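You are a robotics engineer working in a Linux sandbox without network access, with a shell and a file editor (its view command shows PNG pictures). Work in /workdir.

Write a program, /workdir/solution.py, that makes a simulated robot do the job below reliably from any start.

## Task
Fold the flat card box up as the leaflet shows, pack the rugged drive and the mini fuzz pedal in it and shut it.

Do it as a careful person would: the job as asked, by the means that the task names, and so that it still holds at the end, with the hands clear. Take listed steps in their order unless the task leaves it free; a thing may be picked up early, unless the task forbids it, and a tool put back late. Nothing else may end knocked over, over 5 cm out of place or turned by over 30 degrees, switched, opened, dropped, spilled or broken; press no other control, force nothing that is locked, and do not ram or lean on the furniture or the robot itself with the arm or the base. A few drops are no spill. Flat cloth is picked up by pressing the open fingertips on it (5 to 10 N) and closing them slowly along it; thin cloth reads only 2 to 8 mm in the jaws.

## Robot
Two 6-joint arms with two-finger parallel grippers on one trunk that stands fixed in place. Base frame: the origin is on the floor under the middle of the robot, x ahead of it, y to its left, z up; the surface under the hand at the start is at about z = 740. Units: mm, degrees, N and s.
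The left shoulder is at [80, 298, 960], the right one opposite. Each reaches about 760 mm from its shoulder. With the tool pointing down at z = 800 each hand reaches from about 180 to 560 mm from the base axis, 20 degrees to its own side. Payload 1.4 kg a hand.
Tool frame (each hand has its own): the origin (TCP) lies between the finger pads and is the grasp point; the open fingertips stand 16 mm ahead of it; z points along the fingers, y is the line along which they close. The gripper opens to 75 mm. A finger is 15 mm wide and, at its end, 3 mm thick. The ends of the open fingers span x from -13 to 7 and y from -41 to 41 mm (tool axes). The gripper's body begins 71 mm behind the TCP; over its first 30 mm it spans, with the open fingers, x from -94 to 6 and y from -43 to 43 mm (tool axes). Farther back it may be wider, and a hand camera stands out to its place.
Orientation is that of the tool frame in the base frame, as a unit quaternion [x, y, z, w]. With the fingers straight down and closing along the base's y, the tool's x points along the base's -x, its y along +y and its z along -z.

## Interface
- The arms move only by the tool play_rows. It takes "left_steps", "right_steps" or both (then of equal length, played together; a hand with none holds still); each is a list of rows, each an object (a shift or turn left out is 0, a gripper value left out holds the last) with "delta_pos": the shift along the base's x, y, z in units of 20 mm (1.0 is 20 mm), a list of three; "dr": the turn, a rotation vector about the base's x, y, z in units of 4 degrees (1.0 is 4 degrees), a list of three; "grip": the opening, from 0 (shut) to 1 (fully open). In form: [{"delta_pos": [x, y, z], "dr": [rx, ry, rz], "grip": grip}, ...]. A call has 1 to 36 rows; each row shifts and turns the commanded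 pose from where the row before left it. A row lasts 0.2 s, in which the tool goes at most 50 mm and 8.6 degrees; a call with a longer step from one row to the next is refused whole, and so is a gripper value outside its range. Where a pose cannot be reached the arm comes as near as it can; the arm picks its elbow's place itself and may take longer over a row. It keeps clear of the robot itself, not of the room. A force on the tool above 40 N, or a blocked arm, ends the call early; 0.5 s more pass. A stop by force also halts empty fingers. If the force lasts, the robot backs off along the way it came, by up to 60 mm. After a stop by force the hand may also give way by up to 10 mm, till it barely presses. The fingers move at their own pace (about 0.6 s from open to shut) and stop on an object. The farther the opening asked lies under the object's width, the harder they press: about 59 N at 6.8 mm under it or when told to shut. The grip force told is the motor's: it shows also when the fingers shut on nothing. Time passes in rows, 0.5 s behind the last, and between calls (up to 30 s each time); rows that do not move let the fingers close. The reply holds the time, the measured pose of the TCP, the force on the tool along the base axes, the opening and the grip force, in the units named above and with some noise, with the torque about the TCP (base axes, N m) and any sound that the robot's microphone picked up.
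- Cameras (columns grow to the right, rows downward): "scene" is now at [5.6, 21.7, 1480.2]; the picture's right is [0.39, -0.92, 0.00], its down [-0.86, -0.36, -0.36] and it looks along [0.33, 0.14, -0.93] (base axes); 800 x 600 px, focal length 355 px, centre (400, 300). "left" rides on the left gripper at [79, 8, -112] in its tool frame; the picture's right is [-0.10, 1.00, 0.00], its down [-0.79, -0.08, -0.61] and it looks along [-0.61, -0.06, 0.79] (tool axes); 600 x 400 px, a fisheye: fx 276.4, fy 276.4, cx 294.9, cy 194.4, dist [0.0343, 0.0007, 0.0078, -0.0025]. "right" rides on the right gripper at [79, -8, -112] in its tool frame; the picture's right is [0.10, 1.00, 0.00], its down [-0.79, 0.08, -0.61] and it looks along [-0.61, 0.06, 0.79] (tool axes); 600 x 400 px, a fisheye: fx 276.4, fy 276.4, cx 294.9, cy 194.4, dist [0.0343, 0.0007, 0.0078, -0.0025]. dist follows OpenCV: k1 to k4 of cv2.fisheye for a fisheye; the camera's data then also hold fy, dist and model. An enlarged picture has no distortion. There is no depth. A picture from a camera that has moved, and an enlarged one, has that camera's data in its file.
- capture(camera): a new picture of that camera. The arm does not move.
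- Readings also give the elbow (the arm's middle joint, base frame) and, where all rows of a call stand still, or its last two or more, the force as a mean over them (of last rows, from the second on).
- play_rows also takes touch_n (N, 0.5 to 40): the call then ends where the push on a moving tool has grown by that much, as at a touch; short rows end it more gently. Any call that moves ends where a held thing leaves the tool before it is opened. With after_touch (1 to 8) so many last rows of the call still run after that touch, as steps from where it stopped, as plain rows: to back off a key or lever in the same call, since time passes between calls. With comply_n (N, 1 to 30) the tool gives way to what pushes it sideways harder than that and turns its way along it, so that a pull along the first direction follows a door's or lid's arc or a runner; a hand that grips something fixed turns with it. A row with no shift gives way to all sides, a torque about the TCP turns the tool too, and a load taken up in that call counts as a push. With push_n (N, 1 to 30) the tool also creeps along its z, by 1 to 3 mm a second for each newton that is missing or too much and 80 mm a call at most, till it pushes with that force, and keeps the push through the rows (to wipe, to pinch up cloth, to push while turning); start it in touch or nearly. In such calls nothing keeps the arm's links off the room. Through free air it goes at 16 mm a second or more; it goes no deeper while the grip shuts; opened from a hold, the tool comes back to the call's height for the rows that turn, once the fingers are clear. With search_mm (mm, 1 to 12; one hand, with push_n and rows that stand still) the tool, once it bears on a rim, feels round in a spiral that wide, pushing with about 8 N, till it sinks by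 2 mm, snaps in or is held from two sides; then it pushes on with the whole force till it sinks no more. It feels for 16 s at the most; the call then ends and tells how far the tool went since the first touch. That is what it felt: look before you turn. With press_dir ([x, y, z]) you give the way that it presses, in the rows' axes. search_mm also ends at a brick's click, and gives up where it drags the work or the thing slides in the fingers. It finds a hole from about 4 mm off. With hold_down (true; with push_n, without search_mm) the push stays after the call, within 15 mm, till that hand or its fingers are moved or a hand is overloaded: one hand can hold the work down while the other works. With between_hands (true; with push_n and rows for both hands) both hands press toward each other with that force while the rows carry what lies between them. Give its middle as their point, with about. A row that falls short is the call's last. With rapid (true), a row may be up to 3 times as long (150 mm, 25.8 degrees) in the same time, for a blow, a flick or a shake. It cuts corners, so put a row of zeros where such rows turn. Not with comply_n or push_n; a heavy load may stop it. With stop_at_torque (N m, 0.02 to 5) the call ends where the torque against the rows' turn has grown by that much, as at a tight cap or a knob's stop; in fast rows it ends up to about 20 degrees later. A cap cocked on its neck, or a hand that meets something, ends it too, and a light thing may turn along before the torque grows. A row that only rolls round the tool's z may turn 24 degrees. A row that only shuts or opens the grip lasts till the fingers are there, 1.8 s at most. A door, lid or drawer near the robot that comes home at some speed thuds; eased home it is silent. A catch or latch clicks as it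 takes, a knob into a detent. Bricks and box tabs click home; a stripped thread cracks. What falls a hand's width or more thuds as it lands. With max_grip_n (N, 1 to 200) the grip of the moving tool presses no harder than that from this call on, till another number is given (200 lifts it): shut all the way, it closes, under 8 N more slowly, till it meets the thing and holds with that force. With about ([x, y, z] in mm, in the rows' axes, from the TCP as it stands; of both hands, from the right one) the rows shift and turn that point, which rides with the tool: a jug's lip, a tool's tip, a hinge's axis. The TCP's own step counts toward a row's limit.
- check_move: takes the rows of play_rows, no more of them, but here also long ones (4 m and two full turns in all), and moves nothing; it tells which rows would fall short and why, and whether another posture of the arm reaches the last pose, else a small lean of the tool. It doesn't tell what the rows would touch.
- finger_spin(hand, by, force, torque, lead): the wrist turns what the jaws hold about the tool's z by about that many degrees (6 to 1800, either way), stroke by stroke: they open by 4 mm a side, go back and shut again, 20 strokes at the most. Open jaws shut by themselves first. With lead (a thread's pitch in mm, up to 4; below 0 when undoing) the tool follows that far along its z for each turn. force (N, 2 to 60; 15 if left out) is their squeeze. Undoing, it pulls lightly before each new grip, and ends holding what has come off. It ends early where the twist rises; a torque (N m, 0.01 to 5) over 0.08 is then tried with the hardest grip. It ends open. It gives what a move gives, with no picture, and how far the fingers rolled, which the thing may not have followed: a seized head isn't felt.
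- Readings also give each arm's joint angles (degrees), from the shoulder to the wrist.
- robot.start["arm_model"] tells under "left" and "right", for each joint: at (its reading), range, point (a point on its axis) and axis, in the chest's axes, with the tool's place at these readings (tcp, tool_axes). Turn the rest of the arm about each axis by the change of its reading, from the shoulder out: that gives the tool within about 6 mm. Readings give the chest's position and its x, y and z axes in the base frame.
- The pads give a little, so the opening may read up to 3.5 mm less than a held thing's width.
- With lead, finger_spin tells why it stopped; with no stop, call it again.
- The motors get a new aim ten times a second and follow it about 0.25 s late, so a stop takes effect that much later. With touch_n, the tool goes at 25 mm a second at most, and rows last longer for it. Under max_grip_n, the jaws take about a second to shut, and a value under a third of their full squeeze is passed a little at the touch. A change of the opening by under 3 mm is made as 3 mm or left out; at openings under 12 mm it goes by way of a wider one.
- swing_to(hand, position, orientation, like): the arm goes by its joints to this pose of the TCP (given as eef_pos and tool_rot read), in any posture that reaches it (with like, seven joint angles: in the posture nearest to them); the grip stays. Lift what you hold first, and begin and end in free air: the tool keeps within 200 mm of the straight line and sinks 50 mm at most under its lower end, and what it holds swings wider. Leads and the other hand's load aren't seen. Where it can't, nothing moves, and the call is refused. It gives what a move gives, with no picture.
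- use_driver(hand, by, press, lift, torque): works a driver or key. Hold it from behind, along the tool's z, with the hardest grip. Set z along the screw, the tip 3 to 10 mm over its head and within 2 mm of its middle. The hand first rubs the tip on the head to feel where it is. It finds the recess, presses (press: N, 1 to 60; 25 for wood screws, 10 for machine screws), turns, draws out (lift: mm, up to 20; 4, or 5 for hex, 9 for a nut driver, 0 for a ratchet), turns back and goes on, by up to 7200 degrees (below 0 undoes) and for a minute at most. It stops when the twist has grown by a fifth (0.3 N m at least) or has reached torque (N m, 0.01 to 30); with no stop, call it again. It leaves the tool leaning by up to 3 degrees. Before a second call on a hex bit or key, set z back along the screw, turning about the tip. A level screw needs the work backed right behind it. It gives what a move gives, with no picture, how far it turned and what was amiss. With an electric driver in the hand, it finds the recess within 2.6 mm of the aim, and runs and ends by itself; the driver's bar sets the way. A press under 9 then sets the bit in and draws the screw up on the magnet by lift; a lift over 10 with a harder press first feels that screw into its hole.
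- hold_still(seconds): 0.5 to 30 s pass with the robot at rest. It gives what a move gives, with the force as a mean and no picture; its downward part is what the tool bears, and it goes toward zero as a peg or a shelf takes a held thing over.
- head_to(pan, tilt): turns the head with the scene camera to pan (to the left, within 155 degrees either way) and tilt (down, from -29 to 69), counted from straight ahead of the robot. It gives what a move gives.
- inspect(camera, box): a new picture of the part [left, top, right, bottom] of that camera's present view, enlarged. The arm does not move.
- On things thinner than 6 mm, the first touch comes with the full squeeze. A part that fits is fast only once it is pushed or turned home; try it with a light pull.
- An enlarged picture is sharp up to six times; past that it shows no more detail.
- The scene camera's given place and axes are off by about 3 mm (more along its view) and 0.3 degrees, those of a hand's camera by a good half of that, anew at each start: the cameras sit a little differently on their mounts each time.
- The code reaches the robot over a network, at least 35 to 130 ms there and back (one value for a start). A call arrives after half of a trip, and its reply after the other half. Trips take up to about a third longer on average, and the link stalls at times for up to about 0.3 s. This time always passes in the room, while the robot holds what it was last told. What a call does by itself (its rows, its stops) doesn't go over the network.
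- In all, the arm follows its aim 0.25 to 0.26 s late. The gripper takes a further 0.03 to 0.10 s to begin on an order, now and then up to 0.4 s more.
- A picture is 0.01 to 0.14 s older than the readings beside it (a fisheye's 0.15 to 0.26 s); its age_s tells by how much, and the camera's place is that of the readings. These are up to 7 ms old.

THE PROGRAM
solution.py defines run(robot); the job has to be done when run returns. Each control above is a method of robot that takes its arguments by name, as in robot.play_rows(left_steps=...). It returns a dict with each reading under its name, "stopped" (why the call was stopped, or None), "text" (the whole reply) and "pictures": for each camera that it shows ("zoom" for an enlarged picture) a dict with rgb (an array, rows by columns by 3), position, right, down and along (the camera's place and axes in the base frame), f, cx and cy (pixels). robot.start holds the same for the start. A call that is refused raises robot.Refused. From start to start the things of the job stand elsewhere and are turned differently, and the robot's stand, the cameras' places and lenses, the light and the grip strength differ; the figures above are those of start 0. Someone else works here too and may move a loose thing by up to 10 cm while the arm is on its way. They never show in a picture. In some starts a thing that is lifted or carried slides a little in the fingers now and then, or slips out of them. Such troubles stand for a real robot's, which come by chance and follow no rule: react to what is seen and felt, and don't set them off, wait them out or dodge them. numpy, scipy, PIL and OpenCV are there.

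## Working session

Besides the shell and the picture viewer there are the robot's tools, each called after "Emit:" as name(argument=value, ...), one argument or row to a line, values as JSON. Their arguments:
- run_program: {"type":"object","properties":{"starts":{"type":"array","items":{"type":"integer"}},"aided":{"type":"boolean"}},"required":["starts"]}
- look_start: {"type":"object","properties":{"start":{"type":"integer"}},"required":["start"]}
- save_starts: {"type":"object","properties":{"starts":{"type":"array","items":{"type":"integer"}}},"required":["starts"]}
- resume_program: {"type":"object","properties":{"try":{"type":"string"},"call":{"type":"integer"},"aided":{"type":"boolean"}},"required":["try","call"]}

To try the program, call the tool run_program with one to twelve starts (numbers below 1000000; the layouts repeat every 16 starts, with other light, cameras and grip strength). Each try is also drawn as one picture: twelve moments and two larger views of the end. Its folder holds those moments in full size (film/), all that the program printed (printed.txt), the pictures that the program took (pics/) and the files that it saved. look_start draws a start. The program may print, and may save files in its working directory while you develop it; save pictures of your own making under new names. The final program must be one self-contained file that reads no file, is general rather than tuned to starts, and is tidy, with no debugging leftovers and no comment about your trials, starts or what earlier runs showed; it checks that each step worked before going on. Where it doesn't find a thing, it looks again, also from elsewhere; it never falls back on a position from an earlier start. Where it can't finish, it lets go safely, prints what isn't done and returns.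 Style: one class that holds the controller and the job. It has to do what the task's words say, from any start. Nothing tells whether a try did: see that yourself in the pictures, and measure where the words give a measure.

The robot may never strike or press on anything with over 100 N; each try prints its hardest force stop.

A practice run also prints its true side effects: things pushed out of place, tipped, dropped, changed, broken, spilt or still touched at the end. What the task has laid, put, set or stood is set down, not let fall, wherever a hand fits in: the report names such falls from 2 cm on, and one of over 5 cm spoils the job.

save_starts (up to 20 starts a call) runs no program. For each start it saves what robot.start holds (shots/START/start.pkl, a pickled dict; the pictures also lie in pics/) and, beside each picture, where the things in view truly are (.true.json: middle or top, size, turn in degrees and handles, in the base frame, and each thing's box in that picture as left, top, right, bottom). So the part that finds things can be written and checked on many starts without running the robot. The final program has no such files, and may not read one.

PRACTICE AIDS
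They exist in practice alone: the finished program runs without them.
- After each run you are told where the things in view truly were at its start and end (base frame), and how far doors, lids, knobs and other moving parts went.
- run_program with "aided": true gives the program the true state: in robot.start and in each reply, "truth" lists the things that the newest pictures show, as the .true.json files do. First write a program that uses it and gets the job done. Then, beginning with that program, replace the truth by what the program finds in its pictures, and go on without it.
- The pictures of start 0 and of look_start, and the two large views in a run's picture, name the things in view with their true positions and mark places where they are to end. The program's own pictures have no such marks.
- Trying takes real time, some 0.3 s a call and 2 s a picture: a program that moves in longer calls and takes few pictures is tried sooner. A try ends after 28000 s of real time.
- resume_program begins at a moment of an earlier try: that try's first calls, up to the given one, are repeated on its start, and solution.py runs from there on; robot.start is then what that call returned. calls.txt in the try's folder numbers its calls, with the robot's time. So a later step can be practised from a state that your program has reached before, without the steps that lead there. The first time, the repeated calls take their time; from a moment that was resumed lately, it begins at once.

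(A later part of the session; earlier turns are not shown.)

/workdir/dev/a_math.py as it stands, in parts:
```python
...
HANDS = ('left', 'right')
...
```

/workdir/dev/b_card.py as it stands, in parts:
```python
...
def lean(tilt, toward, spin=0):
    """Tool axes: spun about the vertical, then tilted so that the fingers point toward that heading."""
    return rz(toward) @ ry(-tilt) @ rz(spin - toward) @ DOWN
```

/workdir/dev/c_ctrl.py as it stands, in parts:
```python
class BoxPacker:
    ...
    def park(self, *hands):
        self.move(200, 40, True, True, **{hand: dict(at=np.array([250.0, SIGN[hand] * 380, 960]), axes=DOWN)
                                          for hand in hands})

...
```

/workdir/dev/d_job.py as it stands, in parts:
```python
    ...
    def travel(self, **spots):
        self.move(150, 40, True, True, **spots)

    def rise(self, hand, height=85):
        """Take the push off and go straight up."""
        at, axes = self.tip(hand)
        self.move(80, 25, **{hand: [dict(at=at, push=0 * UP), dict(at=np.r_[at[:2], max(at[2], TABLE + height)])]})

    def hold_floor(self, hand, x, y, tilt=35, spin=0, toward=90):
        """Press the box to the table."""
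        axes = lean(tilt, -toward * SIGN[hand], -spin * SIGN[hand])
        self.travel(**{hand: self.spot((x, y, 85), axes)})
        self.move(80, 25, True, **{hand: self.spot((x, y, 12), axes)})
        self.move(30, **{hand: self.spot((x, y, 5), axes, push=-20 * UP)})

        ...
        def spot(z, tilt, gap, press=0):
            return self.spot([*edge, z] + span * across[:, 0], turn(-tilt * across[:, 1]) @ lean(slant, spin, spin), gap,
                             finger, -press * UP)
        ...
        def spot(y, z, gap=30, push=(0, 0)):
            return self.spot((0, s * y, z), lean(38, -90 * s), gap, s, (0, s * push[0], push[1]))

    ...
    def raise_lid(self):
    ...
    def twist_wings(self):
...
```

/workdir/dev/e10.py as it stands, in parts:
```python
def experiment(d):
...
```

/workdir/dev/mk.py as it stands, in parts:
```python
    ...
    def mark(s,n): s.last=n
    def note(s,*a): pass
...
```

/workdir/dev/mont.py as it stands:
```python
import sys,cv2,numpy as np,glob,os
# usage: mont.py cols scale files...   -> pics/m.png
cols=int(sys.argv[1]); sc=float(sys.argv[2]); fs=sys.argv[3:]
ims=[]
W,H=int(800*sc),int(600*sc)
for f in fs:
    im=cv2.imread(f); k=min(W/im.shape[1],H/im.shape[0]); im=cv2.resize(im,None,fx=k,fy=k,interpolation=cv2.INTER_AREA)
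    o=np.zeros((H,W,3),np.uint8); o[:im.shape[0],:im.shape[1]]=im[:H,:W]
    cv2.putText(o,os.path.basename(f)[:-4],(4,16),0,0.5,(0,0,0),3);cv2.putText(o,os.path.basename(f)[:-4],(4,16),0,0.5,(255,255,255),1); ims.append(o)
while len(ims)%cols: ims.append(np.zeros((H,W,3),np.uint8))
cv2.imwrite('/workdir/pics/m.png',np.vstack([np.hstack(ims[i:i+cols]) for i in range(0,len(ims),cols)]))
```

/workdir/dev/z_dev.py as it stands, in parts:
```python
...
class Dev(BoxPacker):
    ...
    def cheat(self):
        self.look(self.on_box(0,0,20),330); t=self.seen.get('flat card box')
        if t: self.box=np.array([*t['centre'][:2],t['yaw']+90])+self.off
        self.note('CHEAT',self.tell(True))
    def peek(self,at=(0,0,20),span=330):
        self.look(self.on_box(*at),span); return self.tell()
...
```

```bash
cd /workdir && cat dev/d_job.py && cat dev/e10.py && cat dev/z_dev.py
```

```text
    # ---- the job

    def drag_blank(self, goal):
        """Press on the flat blank with both hands and slide it to the goal pose."""
        start = self.box.copy()
        count = int(max(np.linalg.norm((goal - start)[:2]) / 20, abs(goal[2] - start[2]) / 8)) + 1
        poses = np.linspace(start, goal, count + 1)
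        tracks, axes = {}, {}
        for hand in HANDS:
            tracks[hand] = [np.array([*pose[:2], TABLE]) + rz(pose[2]) @ [35, SIGN[hand] * 108, CARD] for pose in poses]
            axes[hand] = self.leaning(hand, tracks[hand], 5)
        self.move(150, 40, True, True, **{hand: dict(at=tracks[hand][0] + 50 * UP, axes=axes[hand], gap=0) for hand in HANDS})
        self.move(50, 25, True, **{hand: dict(at=tracks[hand][0] + 6 * UP, axes=axes[hand]) for hand in HANDS})
        paths = {}
        for hand, track in tracks.items():
            paths[hand] = [dict(at=track[0], axes=axes[hand], push=-8 * UP)]
            for last, at in zip(track, track[1:]):
                paths[hand].append(dict(at=at, push=3.5 * (at - last) / (np.linalg.norm(at - last) + 1) - 8 * UP))
            paths[hand] += [dict(seconds=0.4), dict(push=-3 * UP), dict(at=track[-1] + 40 * UP, push=0 * UP)]
        self.move(30, **paths)

    def travel(self, **spots):
        self.move(150, 40, True, True, **spots)

    def rise(self, hand, height=85):
        """Take the push off and go straight up."""
        at, axes = self.tip(hand)
        self.move(80, 25, **{hand: [dict(at=at, push=0 * UP), dict(at=np.r_[at[:2], max(at[2], TABLE + height)])]})

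    def hold_floor(self, hand, x, y, tilt=35, spin=0, toward=90):
        """Press the box to the table."""
        axes = lean(tilt, -toward * SIGN[hand], -spin * SIGN[hand])
        self.travel(**{hand: self.spot((x, y, 85), axes)})
        self.move(80, 25, True, **{hand: self.spot((x, y, 12), axes)})
        self.move(30, **{hand: self.spot((x, y, 5), axes, push=-20 * UP)})

    def pry(self, hand, edge, inward, spin, roll, grip=12, span=65):
        """Bend a flat panel a little off the table: one finger presses beyond its crease, the other pad lifts its edge.

        inward is the heading from the point on the edge toward the crease, spin the tool's heading."""
        across = rz(inward)
        finger = 1 if (lean(0, 0, spin)[:, 1] @ across[:, 0]) > 0 else -1

        def spot(z, tilt, gap, press=0):
            return self.spot([*edge, z] + span * across[:, 0], turn(-tilt * across[:, 1]) @ lean(slant, spin, spin), gap,
                             finger, -press * UP)
        for slant in range(0, 41, 4):
            point = spot(CARD, -roll, span)
            if self.reaches(hand, point['at'], point['axes'], 7):
                break
        tilt, level = 4, 2.1
        self.travel(**{hand: spot(75, tilt, span + 9)})
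        self.move(60, 25, True, **{hand: spot(25, tilt, span + 9)})
        self.go(hand, **spot(12, tilt, span + 9), speed=30, within=2)
        for _ in range(6):
            self.move(20, 5, **{hand: [spot(CARD, tilt, span + 9, 19), dict(seconds=0.4)]})
            lack = level - np.degrees(self.tip(hand)[1][:, 2] @ rz(self.box[2]) @ across[:, 0]) / cosd(slant)
            self.note('pressed',tilt,level-lack,self.fin(hand,finger)[0],self.fin(hand,-finger)[0])
            if abs(lack) < 0.5:
                break
            tilt += np.clip(1.5 * lack, -2, 2)
        self.move(**{hand: [dict(spot(CARD, tilt, span, 19), gap=span - 9), dict(seconds=0.8)]})
        self.note('gripped',self.now[hand+'_gripper_width'],self.now[hand+'_finger_force'],self.fin(hand,finger)[0],self.fin(hand,-finger)[0],self.peek())
        self.move(20, 10, options=dict(max_grip_n=grip), **{hand: [
            dict(spot(CARD, tilt - 4, span, 19), gap=span - 13), dict(spot(CARD, tilt - 7, span, 19), gap=span - 34),
            dict(spot(CARD, -roll, span - 8, 19), gap=span - 34), dict(seconds=2)]})
        self.note('pried',slant,self.now[hand+'_gripper_width'],self.now[hand+'_finger_force'],self.fin(hand,finger)[0],self.fin(hand,-finger)[0],self.peek())
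        held = self.now[hand + '_gripper_width'] > span - 29
        self.move(40, options=dict(max_grip_n=200), **{hand: [spot(CARD, -roll, 75, 12), spot(25, -roll, 75), spot(75, 0, 75)]})
        return held

    def fold_side(self, hand, most=150):
        s = SIGN[hand]

        def spot(y, z, gap=30, push=(0, 0)):
            return self.spot((0, s * y, z), lean(38, -90 * s), gap, s, (0, s * push[0], push[1]))

        def arc(angle):
            along, normal = np.array([cosd(angle), sind(angle)]), np.array([-sind(angle), cosd(angle)])
            slope = max(angle, 52)
            at = [91.4, 1.5] + 43.6 * along - 1.5 * normal - 11 * np.array([cosd(slope), sind(slope)])
            return spot(*at, 30, np.interp(angle, [15, 50, 135, 150], [4, 5, 6.5, 12]) * normal - along)
        self.travel(**{hand: spot(146, 75)})
        self.move(60, 30, True, **{hand: [spot(146, 20), spot(142, 8)]})
        self.move(15, **{hand: [spot(141, 1, push=(0, -2)), spot(128, 2, push=(-3, -1.5)), spot(126, 4, push=(-3, 1))]})
        self.follow(hand, [arc(angle) for angle in (20, 35, 50, 65, 80, 95, 108, 121, 133, 142, most)])
        self.call('hold_still', seconds=5)
        self.note('held',*self.fin(hand,s),self.peek((0,s*100,0),200))
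        self.move(30, **{hand: [arc(135), dict(arc(115), push=0.5 * arc(115)['push']), dict(arc(90), push=0 * UP), spot(115, 50), spot(115, 85)]})

    def fold_ear(self, hand, end):
        """Sweep an ear (end -1 at the front, 1 at the back) round till it nearly lies against its side."""
        s = SIGN[hand]
        side = rx(-3 * s)

        def arc(angle, back=0, up=0, force=0.0):
            tilt = np.interp(angle, [70, 130], [18, -8])
            axes = side @ (lean(tilt, -45 * s, 52 * s) if end < 0 else rx(-s * tilt) @ lean(8, 0))
            along = side @ [end * cosd(angle), -s * sind(angle), 0]
            normal = side @ [-end * sind(angle), -s * cosd(angle), 0]
            height = np.interp(angle, [60, 110], [14, 22])
            at = ([end * 63.1, s * 91.4, 1.5 + up] + height * side[:, 2] + 38 * along
                  - (1.5 + back + finger_reach(axes, normal, 42 - height)) * normal)
            return self.spot(at, axes, push=force * normal)
        self.travel(**{hand: arc(-18, 10, 65)})
        self.move(60, 25, True, **{hand: arc(-18, 10)})
        self.move(25, **{hand: [arc(angle, force=0.8) for angle in np.linspace(-15, 160 + 5 * end, 13)]})
        self.call('hold_still', seconds=4)
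        self.move(40, **{hand: [arc(150), arc(150, 0, 30), arc(150, 0, 65)]})

    def inner_wall(self, angles, run=44.3):
        """A point on the inner wall's outer face, run mm from its crease, and the directions along and into it."""
        ways = np.array([[-cosd(angle), 0, sind(angle)] for angle in np.cumsum(angles)])
        normal = np.cross([0, 1, 0], ways[2])
        return [-66.6, 50, 1.5] + [43.2, 6.6, run] @ ways - 1.5 * normal, ways[2], normal

    def raise_front(self):
        def lift(front, depth, force=1.0, off=0):
            edge = self.inner_wall((front, min(front / 2, 6) * force, min(front / 2, 5) * force))[0]
            inward = [-66.6, 50, 1.5] - edge
            inward /= np.linalg.norm(inward)
            way = np.cross(inward, [0, 1, 0])
            tilt = np.interp(front, [0, 50, 90], [8, 20, 14])
            at = edge - depth * ry(-tilt)[:, 2] - [off, 0, 0]
            push = np.interp(front, [0, 10, 30], [-1.5, 3.3, 2.8]) * way + np.interp(front, [12, 55], [5.5, 0]) * inward
            return self.spot(at, ry(-tilt) @ rx(-np.interp(front, [25, 60], [0, 20])) @ lean(0, 0, -90),
                             np.interp(front, [30, 70], [70, 42]), -1, force * push, way=way)

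        def crease(top, push):
            at, along, normal = self.inner_wall((90, top, 6), 15)
            return self.spot(at, ry(-12) @ rx(-20) @ lean(0, 0, -90), 42, -1, (push[0], 0, push[1]), way=normal)
        self.travel(left=lift(0, -75, 0, -2))
        self.move(50, 25, True, left=[lift(0, -35, 0, 6), lift(0, -6, 0, 6)])
        self.move(15, left=[dict(lift(0, 0, 0, 5), push=-2 * UP), dict(lift(0, 1), seconds=1)])
        for a in ((12,16),(20,17),(32,18),(46,21),(60,25),(75,29),(88,30)):
            self.follow('left',[lift(*a)],most=2); self.note(a,*self.fin('left',-1),self.peek((-70,20,30),250))
        self.mark('upright')
        for a in ((12,(6,-2)),(25,(7,-5)),(40,(6.5,-8)),(55,(5,-11)),(70,(3,-14)),(82,(1.5,-16)),(90,(1,-17))):
            self.move(15,left=[crease(*a),dict(seconds=.6)]); self.note(a,self.planned['left'][0]-self.tip('left')[0],self.peek((-70,20,30),250))
        self.move(30, left=[dict(seconds=3), crease(70, (2, -6)), crease(50, (0, 0))])
        at, axes = self.tip('left')
        self.move(50, left=[dict(at=at + rz(self.box[2]) @ [-35, 0, 5]), dict(at=at + rz(self.box[2]) @ [-35, 0, 50])])

    def lock_front(self):
        hand='left'

        def roll_over(angles, tilt, push, off=0, up=0):
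            edge, along, normal = self.inner_wall(angles, 32)
            at = edge - off * normal + [-np.interp(sum(angles), [90, 130, 200], [6, 3, 0]), 0, up]
            gap = min(52, at[0] + 68) if sum(angles) > 190 else np.interp(angles[0], [60, 85], [0, 52])
            return self.spot(at, ry(-tilt) @ rx(-22) @ lean(0, 0, -90), gap, 1, (push[0], 0, push[1]))
        self.travel(**{hand: roll_over((50, 48, 2), 15, (0, 0), 10, 40)})
        self.move(50, 25, True, **{hand: roll_over((50, 48, 2), 15, (0, 0), 10)})
        for a in (((62,55,3),15,(1.5,-1)),((78,66,6),15,(2,-3.5)),((90,80,10),12,(2,-7)),((90,86,25),10,(0.5,-10)),((90,86,40),5,(0,-11))):
            self.move(20,**{hand:[roll_over(*a),dict(seconds=.6)]}); self.note(a,self.planned[hand][0]-self.tip(hand)[0],self.peek((-50,0,30),250))
        self.mark('over')
        for a in (((90,86,55),3,(0,-10)),((90,86,70),0,(0,-7)),((90,86,85),0,(0,-6))):
            self.move(10,**{hand:[roll_over(*a),dict(seconds=.6)]}); self.note(a,self.planned[hand][0]-self.tip(hand)[0],self.now[hand+'_gripper_width'],self.peek((-50,0,30),250))
        self.move(10,**{hand:[dict(roll_over((90,90,90),0,(0,-8)),gap=5),dict(seconds=1)]}); self.note(*self.fin(hand),self.now[hand+'_gripper_width'],self.peek((-50,0,30),250))
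        self.mark('squeezed')
        self.move(30,left=[dict(push=0*UP),dict(gap=40),self.spot((-63,50,90),rx(-22)@lean(0,0,-90),40)])

    def tip_tray(self):
        """Tip the tray back by its front wall, so that the table bends the back wall's crease."""
        def spot(angle=0, up=0, gap=0, force=0):
            crease = np.array([66.6, 0, 1.5])
            return self.spot(crease + ry(angle) @ ([-63.3, 30, 12 + up] - crease), ry(angle) @ lean(10, -90, -90), gap,
                             push=-force * UP)
        self.travel(left=spot(0, 70, 40))
        self.go('left', **spot(0, 0, 40), within=2)
        self.move(25, 15, left=[spot(), dict(seconds=0.6), spot(8, force=5), spot(20, force=6), spot(32, force=6), dict(seconds=2)])
        self.note('tipped',self.peek())
        self.move(25, 15, left=[spot(20, force=4), spot(8, force=1), spot(force=1), spot(gap=40)])
        self.rise('left')

    def wing_grip(self, hand, back, lid, wing=0, gap=0, out=0, push=(0, 0, 0)):
        """The waypoint at which a hand has the upper corner of its wing between the jaws."""
        s = SIGN[hand]
        at, axes = folded(hand + ' wing', {'back': back, 'lid': lid, hand + ' wing': wing}, (194, s * 109, 1.5))
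        axes = axes @ ry(90) @ lean(36, -90 * s, -90 * s)
        return self.spot(at - out * axes[:, 2], axes, gap, push=push)

    def raise_lid(self):
        def lift(back, force=2.2, out=0, up=0):
            at, lid = folded('lid', dict(back=back, lid=min(back / 3, 8)), (175 + back / 3, 122.6, 0))
            axes = lean(40 - back / 25, -72 - back / 5, -np.interp(back, [0, 90], [18, 90]))
            return self.spot(at + np.interp(back, [4, 20], [14, 24]) * axes[:, 2] + [0, out, up], axes, 50, 1,
                             force * lid[:, 2] - [0, 0.5 * force * cosd(back), 0], way=lid[:, 2])
        self.travel(left=lift(4, 0, 22, 75))
        self.move(60, 25, True, left=lift(4, 0, 22, 6))
        self.move(25, left=[lift(4, -1.5, 20), lift(4, -1, -4)])
        for b in (12,22,35,50,65,80,90):
            self.follow('left',[lift(b)],most=1.5,within=6,speed=35); self.note(b,self.planned['left'][0]-self.tip('left')[0],self.peek((80,0,60),400))
        self.move(20, left=[self.wing_grip('left', 90, 6, 0, 12, push=(-1, 0, 0)), self.wing_grip('left', 90, 6, push=(0, 0, -3)), dict(seconds=0.6)])
        self.note('pinched',self.now['left_gripper_width'],self.peek((80,0,60),400))

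    def twist_wings(self):
        def both(*steps):
            self.move(40, 20, **{hand: [self.wing_grip(hand, *step, push=(0, 0, -2.5)) for step in steps] + [dict(seconds=2)] for hand in HANDS})
            self.note(steps[-1],self.now['left_gripper_width'],self.now['right_gripper_width'],[self.planned[h][0]-self.tip(h)[0] for h in HANDS],self.peek((80,0,60),400))
        self.travel(right=self.wing_grip('right', 90, 6, 0, 50, 60))
        self.go('right', **self.wing_grip('right', 90, 6, 0, 50), within=2)
        both((90,6)); self.mark('both')
        both((90,20),(90,35),(90,50))
        both((90,35),(88,20),(80,15))
        both(*[(80,15,w) for w in (15,30,45,60)])
        for hand in HANDS:
            self.move(40, 20, **{hand: [self.wing_grip(hand, 80, 15, w, push=(0, 0, -2.5)) for w in (75, 90, 105)] + [dict(seconds=2)]})
            self.note(hand,self.now[hand+'_gripper_width'],self.peek((80,0,60),400))
            self.move(40, 20, **{hand: [self.wing_grip(hand, 80, 15, w, push=(0, 0, -2.5)) for w in (90, 75, 60)]})
        self.move(40, 25, **{hand: [self.wing_grip(hand, *step) for step in ((65,20,58),(65,20,58,30),(65,20,58,30,50))] for hand in HANDS})
def experiment(d):
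    global VERBOSE
    VERBOSE=False
    d.tip_tray(); d.park('left'); d.cheat(); d.mark('tipped')
    d.hold_floor('right',-12,-30,35,45,45)
    d.raise_lid(); d.rise('right'); d.note(d.peek((80,0,60),400)); d.mark('raised')
    d.travel(right=d.spot((0,-160,150),lean(35,90,70)))
    d.twist_wings(); d.park(*HANDS); d.cheat()

STRICT=True
import pickle, base64, traceback, zlib
np.set_printoptions(precision=1, suppress=True, linewidth=220)
SHORT={'left side':'ls','right side':'rs','left front ear':'lf','right front ear':'rf','left back ear':'lb','right back ear':'rb','front wall':'F','wall top':'T','inner wall':'I','back wall':'B','lid':'L','lid flap':'fl','left lid wing':'lw','right lid wing':'rw'}
def hull(h,q,g=0):
    L,A=links(h,q); M=MIRROR if h=='right' else np.eye(3); f=M@rz(-q[0])@ry(q[1]+q[2]+q[3]-180)@[40,0,0]; t=L[4]+A@TCP_TO_TIP
    S=[(L[2],40),(L[3],40),(L[2]+f,45),(L[3]+f,45),((L[2]+L[3])/2+f,45),(.25*L[1]+.75*L[2],35)]+[(t+A@p,r) for p,r in (([-41,0,-145],36),([-65,0,-102],45),([-18,0,-102],45),([-25,g/2,-60],28),([-5,g/2,-25],14),([82,SIGN[h]*8,-128],28),([-25,-g/2,-60],28),([-5,-g/2,-25],14))]
    return np.array([p for p,r in S]),np.array([r for p,r in S])
def clearance(ql,qr,gl=0,gr=0):
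    (a,ra),(b,rb)=hull('left',ql,gl),hull('right',qr,gr); g=np.linalg.norm(a[:,None]-b,axis=2)-ra[:,None]-rb
    return round(g.min()),*map(int,np.unravel_index(g.argmin(),g.shape))
class Dev(BoxPacker):
    def clear(self,track):
        n=max(map(len,track.values())); out=[]
        for lead in (0,1):
            def row(h,k):
                q,g,p=track[h][k] if h in track else (self.joints(h),self.opening[h],self.push[h])
                w=np.clip((q-(track[h][k-1][0] if k else self.joints(h)))/.08,-1,1) if h in track else np.zeros(6)
                return q+lead*self.lead(h,q,w,p),g
            out.append(min(clearance(l[0],r[0],l[1],r[1]) for l,r in ((row('left',k),row('right',k)) for k in range(n))))
        return out
    def play(self,track,*a):
        c=self.clear(track)
        if c[0][0]<12 or c[1][0]<0: self.note('CLEAR',c)
        return super().play(track,*a)
    def __init__(self, robot):
        super().__init__(robot)
        self.n=0; self.truth={t['name']:t for t in robot.start.get('truth') or []}; self.states={}; self.shots=[]
        self.out=open('log.txt','w')
        if STATE:
            self.__dict__.update(pickle.loads(zlib.decompress(base64.b64decode(STATE))))
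    def note(self,*a):
        print(self.n,*[round(x,1) if isinstance(x,float) else x for x in a],file=self.out,flush=True)
    def dump(self):
        d={k:v for k,v in self.__dict__.items() if k not in('robot','now','out','states','shots')}
        if d['overview']: d['overview']={k:v for k,v in d['overview'].items() if np.ndim(v)<2 or k=='axes'}
        return pickle.dumps(d)
    def mark(self,name):
        self.states[name]=(self.n,self.dump()); pickle.dump(self.states,open('states.pkl','wb')); self.note('=== MARK',name,'t',self.now['t'],'F',self.now['left_ft_force'],self.now['right_ft_force'])
    def call(self,name,**kw):
        r=super().call(name,**kw); self.n+=1
        if r['stopped']: self.note('STOPPED',r['stopped'])
        extra=[l for l in r['text'].split('\n') if not l.startswith(('t:','left_','right_','left joints','right joints','chest','head pan','taken','stops so far','stopped in')) and 'times; it has' not in l]
        if extra: self.note('TEXT',extra)
        if STRICT and (r['stopped'] and 'left the tool' not in r['stopped'] or 'leant' in r['text'] or 'out of reach' in r['text']): raise RuntimeError('stop')
        if r.get('pictures'):
            self.seen={t['name']:t for t in r.get('truth') or []}; self.truth.update(self.seen)
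            for k,c in r['pictures'].items():
                self.shots.append(dict(n=self.n,cam=k,truth=self.seen,now={a:b for a,b in self.now.items() if a not in('pictures','truth','text')},state=self.dump()))
            pickle.dump(self.shots,open('shots.pkl','wb'))
        return r
    def move(self,*a,**kw):
        r=super().move(*a,**kw)
        if VERBOSE:
            for h in HANDS:
                if h in kw:
                    w=[x for x in (kw[h] if isinstance(kw[h],list) else [kw[h]]) if 'at' in x]
                    p=self.tip(h)[0]; B=rz(self.box[2]) if self.box is not None else np.eye(3)
                    self.note('  ',h[0],self.in_box(p) if self.box is not None else p,'err',(p-w[-1]['at'])@B if w else '','F',np.array(r[h+'_ft_force'])@B,'w',r[h+'_gripper_width'])
        return r
    def tell(self,full=False):
        b=self.seen.get('flat card box'); now={SHORT[k[14:]]:round(t['now']) for k,t in sorted(self.seen.items()) if k[14:] in SHORT}
        if b: now['box']=f"{[int(x) for x in b['centre']]},{b['yaw']+90:.0f},t{b['tilt']}"
        old=self.__dict__.setdefault('told',{}); out=' '.join(f'{k}={v}' for k,v in now.items() if v!=(0 if full else old.get(k,0))); old.update(now); return out
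    def fin(self,h,finger=0):
        p,A=self.tip(h); return self.in_box(p+finger*A[:,1]*self.now[h+'_gripper_width']/2),np.array(self.now[h+'_ft_force'])@rz(self.box[2])
    def cheat(self):
        self.look(self.on_box(0,0,20),330); t=self.seen.get('flat card box')
        if t: self.box=np.array([*t['centre'][:2],t['yaw']+90])+self.off
        self.note('CHEAT',self.tell(True))
    def peek(self,at=(0,0,20),span=330):
        self.look(self.on_box(*at),span); return self.tell()
    def snap(self,label='',at=(0,0,20),span=330,cam=None,box=None):
        if cam and box: self.call('inspect',camera=cam,box=box)
        elif cam: self.call('capture',camera=cam)
        else: self.look(self.on_box(*at),span)
        self.note('SNAP',label,self.tell())

def run(robot):
    d=Dev(robot)
    try: experiment(d)
    except Exception as e: d.note('EXC',[(f.name,f.lineno) for f in traceback.extract_tb(e.__traceback__)][1:],repr(e)); print('EXC')
    d.mark('end')
```

```bash
cd /workdir; ls; ls pics | head -50; cat dev/show.sh; cat dev/mk.py
```

```text
dev
pics
runs
shots
solution.py
start0
m.png
m2.png
ov0.png
ov1.png
ov2.png
ov3.png
#!/bin/bash
# show.sh [n pictures] [cols] [scale] [start]: log after the first mark + montage of the last n pictures
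cd /workdir; d=$(ls -d runs/*${4:+_start$4} | tail -1); echo $d $(date +%H:%M); grep -Ev " sight |${X:-zzzz}" $d/log.txt | tail -${L:-70}
python3 dev/mont.py ${2:-3} ${3:-0.6} $(ls $d/pics/*.png | tail -${1:-6})
# mk.py experiment.py [run mark] : builds solution.py; prints the call number to resume from
import sys,pickle,base64,glob,zlib
src=''.join(open(f).read() for f in sorted(glob.glob('/workdir/dev/[a-z]_*.py')))
st=''
if len(sys.argv)>2:
    n,s=pickle.load(open(glob.glob(f'/workdir/runs/{sys.argv[2]}*')[0]+'/states.pkl','rb'))[sys.argv[3]]; st=base64.b64encode(zlib.compress(s)).decode(); print('resume call',n)
open('/workdir/solution.py','w').write(src+f'\nSTATE={st!r}\nVERBOSE=True\n'+open(sys.argv[1]).read())
# offline dry run: perfect tracking, no pictures
import os,numpy as np
if not os.environ.get('NODRY'):
  os.chdir('/tmp'); G={}; exec(compile(open('/workdir/solution.py').read(),'sol','exec'),G); H=G['HANDS']
  now={h+k:v for h in H for k,v in (('_eef_pos',[300,G['SIGN'][h]*300,1000]),('_tool_rot',[0,1,0,0]),('_gripper_width',2.2),('_finger_force',0),('_ft_force',[0,0,0]),('_wrist_torque',[0,0,0]))}; now.update(t=0,stopped=None,text='')
  class R: start=now
  class Dry(G['Dev']):
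    def joints(s,h): return s.planned[h][2] if h in s.planned else np.array([0,10,80,85,90,0.])
    def call(s,*a,**k): return now
    def look(s,*a,**k): pass
    cheat=snap=anchor=look
    def mark(s,n): s.last=n
    def note(s,*a): pass
    def tell(s,*a): return ''
    def play(s,track,*a):
        import traceback; fr=[f for f in traceback.extract_stack() if f.filename=='sol' and f.name not in('move','travel','follow','go')][-1]; w=(fr.name,fr.lineno)
        c=s.clear(track)
        if (c[0][0]<8 or c[1][0]<-5) and (w,0) not in said: said.add((w,0)); print('DRY clear',c,w)
        for h in track:
            s.push[h],s.opening[h]=track[h][-1][2],track[h][-1][1]
            for q,_,_ in track[h]:
                t,A=s.true_tcp(h,q,0,s.errors[h]); t=t+A@G['TCP_TO_TIP']
                if not s.reaches(h,t,A,2) and (w,1) not in said: said.add((w,1)); print('DRY reach',h,w,q.round(),t.round())
        return now
  said=set(); G['VERBOSE']=False
  try: G['experiment'](Dry(R))
  except Exception as e:
    import traceback; print('DRY EXC',[(f.name,f.lineno) for f in traceback.extract_tb(e.__traceback__)][1:],repr(e))
```

```bash
cd /workdir && grep -v follow runs/061*/log.txt | head -40; python3 dev/mont.py 3 0.6 $(ls runs/061*/pics/*.png | sed -n '3,8p')
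```

```text
285 tipped B=26 F=91 L=1 T=81 box=[409, 81, 772],3,t27
289 CHEAT F=89 I=99 lb=92 lf=90 ls=89 T=80 box=[383, 85, 741],4,t0
289 === MARK tipped t 530.1 F [0.9, -1.1, -4.6] [0.6, 0.5, -0.3]
297 12 [ 1.7 -6.9  1.8] B=13 box=[384, 84, 741],3,t0
299 22 [ 2.  -9.2  2.6] B=20 lw=3 L=5 box=[384, 83, 741],3,t0
301 35 [ 3.5 -9.5  3.8] B=31 lw=5 L=9 box=[384, 83, 741],2,t0
303 50 [  5.8 -10.5   5.5] B=48 box=[385, 83, 741],2,t0
305 65 [12.1 -3.4  4.4] B=15 lw=0 L=-2
307 80 [17.  -3.4  5.5] 
309 90 [18.1 -2.3  6.1] 
311 pinched 0.0 
313 
313 === MARK raised t 562.1 F [0.3, 0.2, 0.1] [0.8, -1.6, -4.4]
320 (90, 6) 0.0 0.0 [array([ 6.5, -3.2,  6.3]), array([5.1, 4. , 2.7])] 
320 === MARK both t 573.3 F [-1.5, 0.4, -0.4] [-6.9, -4.0, -0.4]
322 (90, 50) 0.0 0.0 [array([15.4, -4.2, 17.2]), array([14.1, 13. , 23.3])] 
324 (80, 15) 0.0 0.0 [array([ 7.6, -3.7,  7.2]), array([ 8.8,  6.5, 12.6])] 
326 (80, 15, 60) 0.0 0.0 [array([13.9, -4.3, 13.7]), array([12.6,  9.8, 18.6])] 
328 left 0.0 
331 right 0.0 
335 CHEAT F=89 I=99 lb=92 lf=90 ls=89 T=80 box=[385, 83, 741],2,t0
335 === MARK end t 613.6 F [0.7, -0.2, -5.2] [6.2, -1.2, 2.8]
```

View /workdir/pics/m.png

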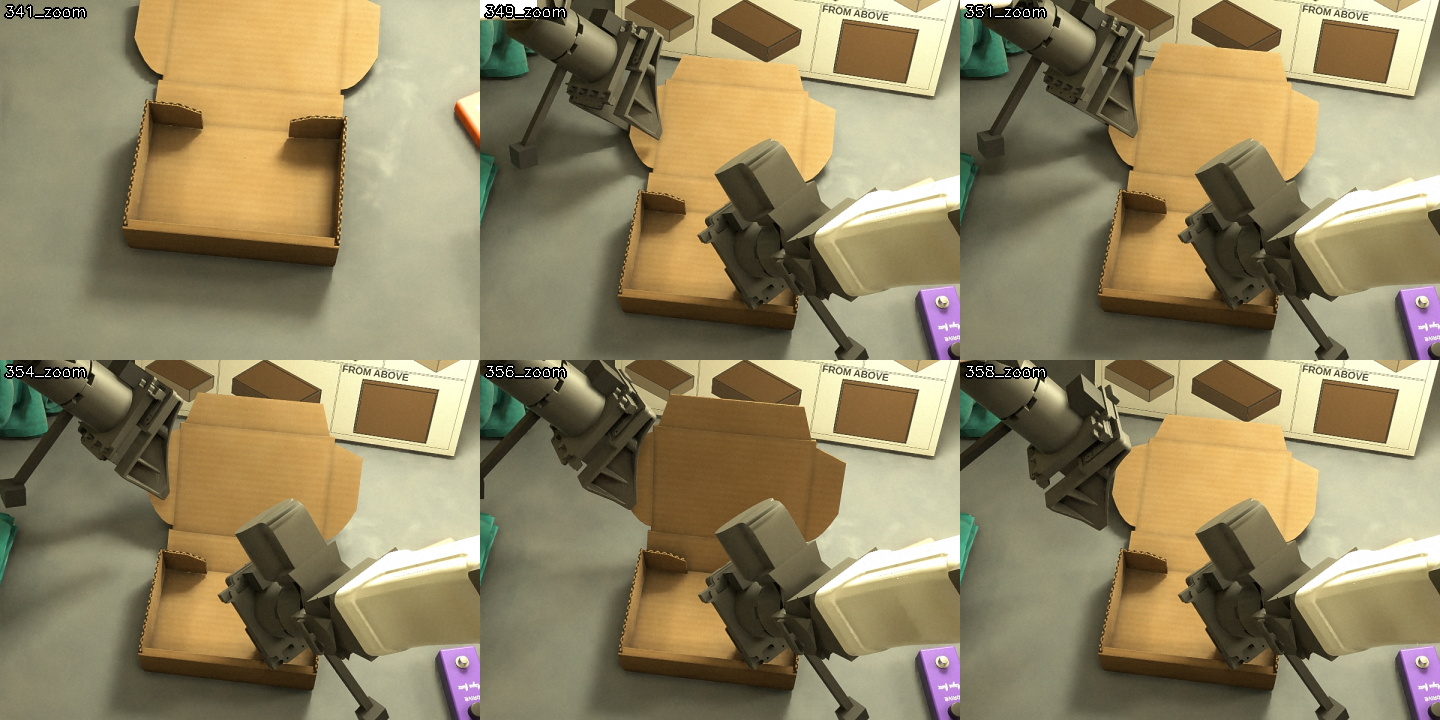

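```bash
cd /workdir && python3 - <<'E'
s=open('dev/d_job.py').read()
s=s.replace("np.interp(back, [4, 20], [14, 24]) * axes[:, 2]","np.interp(back, [4, 20, 50], [14, 28, 40]) * axes[:, 2]")
open('dev/d_job.py','w').write(s)
open('dev/e10.py','w').write('''def experiment(d):
    global VERBOSE
    VERBOSE=False
    d.hold_floor('right',-12,-30,35,45,45)
    d.raise_lid(); d.rise('right'); d.note(d.peek((80,0,60),400)); d.mark('raised')
    d.travel(right=d.spot((0,-160,150),lean(35,90,70)))
    d.twist_wings(); d.park(*HANDS); d.note(d.peek((80,0,60),400)); d.cheat()
''')
E
python3 dev/mk.py dev/e10.py 061 tipped
```

```text
resume call 289
```

Emit:
resume_program(
  try="061_start13",
  call=289,
  aided=true,
)

```text
start 13: the program ran to its end; ended at 614 s after 46 calls; force stops 0; side effects: none; picture: runs/062_start13/film.png
truly, at the start (base frame, mm): flat card box middle [332.0, 72.0, 741.0], turned -71.0 degrees; rugged drive middle [481.0, -154.0, 749.0], turned -56.0 degrees; flat card box inside top [333.0, 72.0, 743.0], turned -71.0 degrees; mini fuzz pedal middle [343.0, -172.0, 756.0], turned 107.0 degrees; flat card box left side middle [296.0, 179.0, 741.0], turned to 0.0 degrees (shut 90.0, open 0.0); flat card box back wall middle [415.0, 100.0, 741.0], turned to -0.0 degrees (shut 90.0, open 0.0); flat card box front wall middle [248.0, 43.0, 741.0], turned to -0.0 degrees (shut 90.0, open 0.0); flat card box left back ear middle [379.0, 207.0, 741.0], turned to 0.0 degrees (shut 90.0, open 0.0); flat card box left front ear middle [210.0, 150.0, 741.0], turned to -0.0 degrees (shut 90.0, open 0.0); flat card box wall top middle [225.0, 35.0, 741.0], turned to -0.0 degrees (shut 90.0, open 0.0); flat card box inner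 wall middle [202.0, 27.0, 741.0], turned to -0.0 degrees (shut 90.0, open 0.0); flat card box right side middle [368.0, -36.0, 741.0], turned to 0.0 degrees (shut 90.0, open 0.0); flat card box lid middle [494.0, 126.0, 741.0], turned to -0.0 degrees (shut 90.0, open 0.0); flat card box right back ear middle [451.0, -7.0, 741.0], turned to 0.0 degrees (shut 90.0, open 0.0); flat card box right front ear middle [283.0, -64.0, 741.0], turned to 0.0 degrees (shut 90.0, open 0.0); flat card box left lid wing middle [464.0, 225.0, 741.0], turned to 0.0 degrees (shut 90.0, open 0.0)
truly, at the end (base frame, mm): flat card box middle [385.0, 82.0, 741.0], turned -88.0 degrees; rugged drive middle [481.0, -154.0, 749.0], turned -56.0 degrees; flat card box inside top [387.0, 82.0, 743.0], turned -88.0 degrees; mini fuzz pedal middle [343.0, -172.0, 756.0], turned 107.0 degrees; cleaner bottle cap middle [241.0, -420.0, 748.0], turned 90.0 degrees; folded teal t-shirt middle [365.0, 457.0, 771.0], turned -89.0 degrees; duster middle [386.0, -344.0, 756.0], its own corners [[372.0, -228.0, 742.0], [313.0, -317.0, 741.0], [302.0, -437.0, 741.0], [453.0, -351.0, 741.0]], 29% lying open; folded teal t-shirt middle [373.0, 462.0, 750.0], turned -91.0 degrees; flat card box left side middle [383.0, 174.0, 763.0], turned to 88.7 degrees (shut 90.0, open 0.0); head cleaner bottle middle [495.0, -435.0, 780.0], turned -90.0 degrees; swab tube middle [500.0, -315.0, 780.0], turned -90.0 degrees; dust brush middle [500.0, -255.0, 776.0], turned -90.0 degrees; flat card box wall top middle [322.0, 81.0, 785.0], turned to 80.1 degrees (shut 90.0, open 0.0); caddy middle [364.0, -600.0, 766.0], turned -90.0 degrees; flat card box left back ear middle [445.0, 152.0, 763.0], turned to 92.3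 degrees (shut 90.0, open 0.0); flat card box front wall middle [318.0, 80.0, 763.0], turned to 89.4 degrees (shut 90.0, open 0.0)
truly, parts that move: flat card box left side turns from 90 (shut) to 0 (open) degrees: 0 at the start, 0 to 88.7 on the way, 88.7 at the end; flat card box back wall turns from 90 (shut) to 0 (open) degrees: -0 at the start, -0 to 56.9 on the way, 14.3 at the end; flat card box front wall turns from 90 (shut) to 0 (open) degrees: -0 at the start, -0 to 90.6 on the way, 89.4 at the end; flat card box left back ear turns from 90 (shut) to 0 (open) degrees: 0 at the start, 0 to 92.4 on the way, 92.3 at the end; flat card box left front ear turns from 90 (shut) to 0 (open) degrees: -0 at the start, -0 to -0 on the way, -0 at the end; flat card box wall top turns from 90 (shut) to 0 (open) degrees: -0 at the start, -0 to 81.1 on the way, 80.1 at the end; flat card box inner wall turns from 90 (shut) to 0 (open) degrees: -0 at the start, -0 to 98.8 on the way, 98.8 at the end; flat card box right side turns from 90 (shut) to 0 (open) degrees: 0 at the start, 0 to 88.7 on the way, 88.7 at the end
```

```bash
cd /workdir && X=follow dev/show.sh 12 4 0.5
```

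```text
runs/062_start13 06:55
297 12 [ 1.6 -7.7  2.1] B=12 box=[384, 84, 741],3,t0
299 22 [  0.8 -10.4   2.6] B=18 lw=2 L=4 box=[385, 83, 741],2,t0
301 35 [ -1.  -13.7   3.6] B=27 lw=5 L=8
303 50 [ -3.8 -18.1   3.2] B=40 lw=6 L=10
305 65 [ -2.4 -19.5   3.6] B=57 lw=9
307 80 [17.4 -3.4  6.6] B=14 lw=0 L=-2 box=[385, 82, 741],2,t0
309 90 [18.7 -2.4  6.8] 
311 pinched 0.0 
313 
313 === MARK raised t 562.8 F [-2.3, -0.5, 0.9] [-0.5, -1.0, -5.8]
319 (90, 6) 0.0 0.0 [array([ 9. , -3. ,  6.3]), array([3.9, 3.5, 6.5])] 
319 === MARK both t 572.9 F [-3.1, 0.3, 0.2] [6.1, 2.9, 0.0]
321 (90, 50) 0.0 0.0 [array([16.3, -4.8, 19. ]), array([13.5, 11.4, 22.2])] 
323 (80, 15) 0.0 0.0 [array([ 6.8, -3.3,  7.4]), array([ 7.7,  5.8, 11.8])] 
325 (80, 15, 60) 0.0 0.0 [array([12.8, -4.3, 12.6]), array([11.2,  9.4, 16.8])] 
327 left 0.0 
330 right 0.0 
334 
335 CHEAT F=89 lb=92 ls=89 T=80 box=[385, 82, 741],2,t0
335 === MARK end t 613.4 F [1.1, -0.9, -4.9] [6.8, 0.2, 2.7]
```

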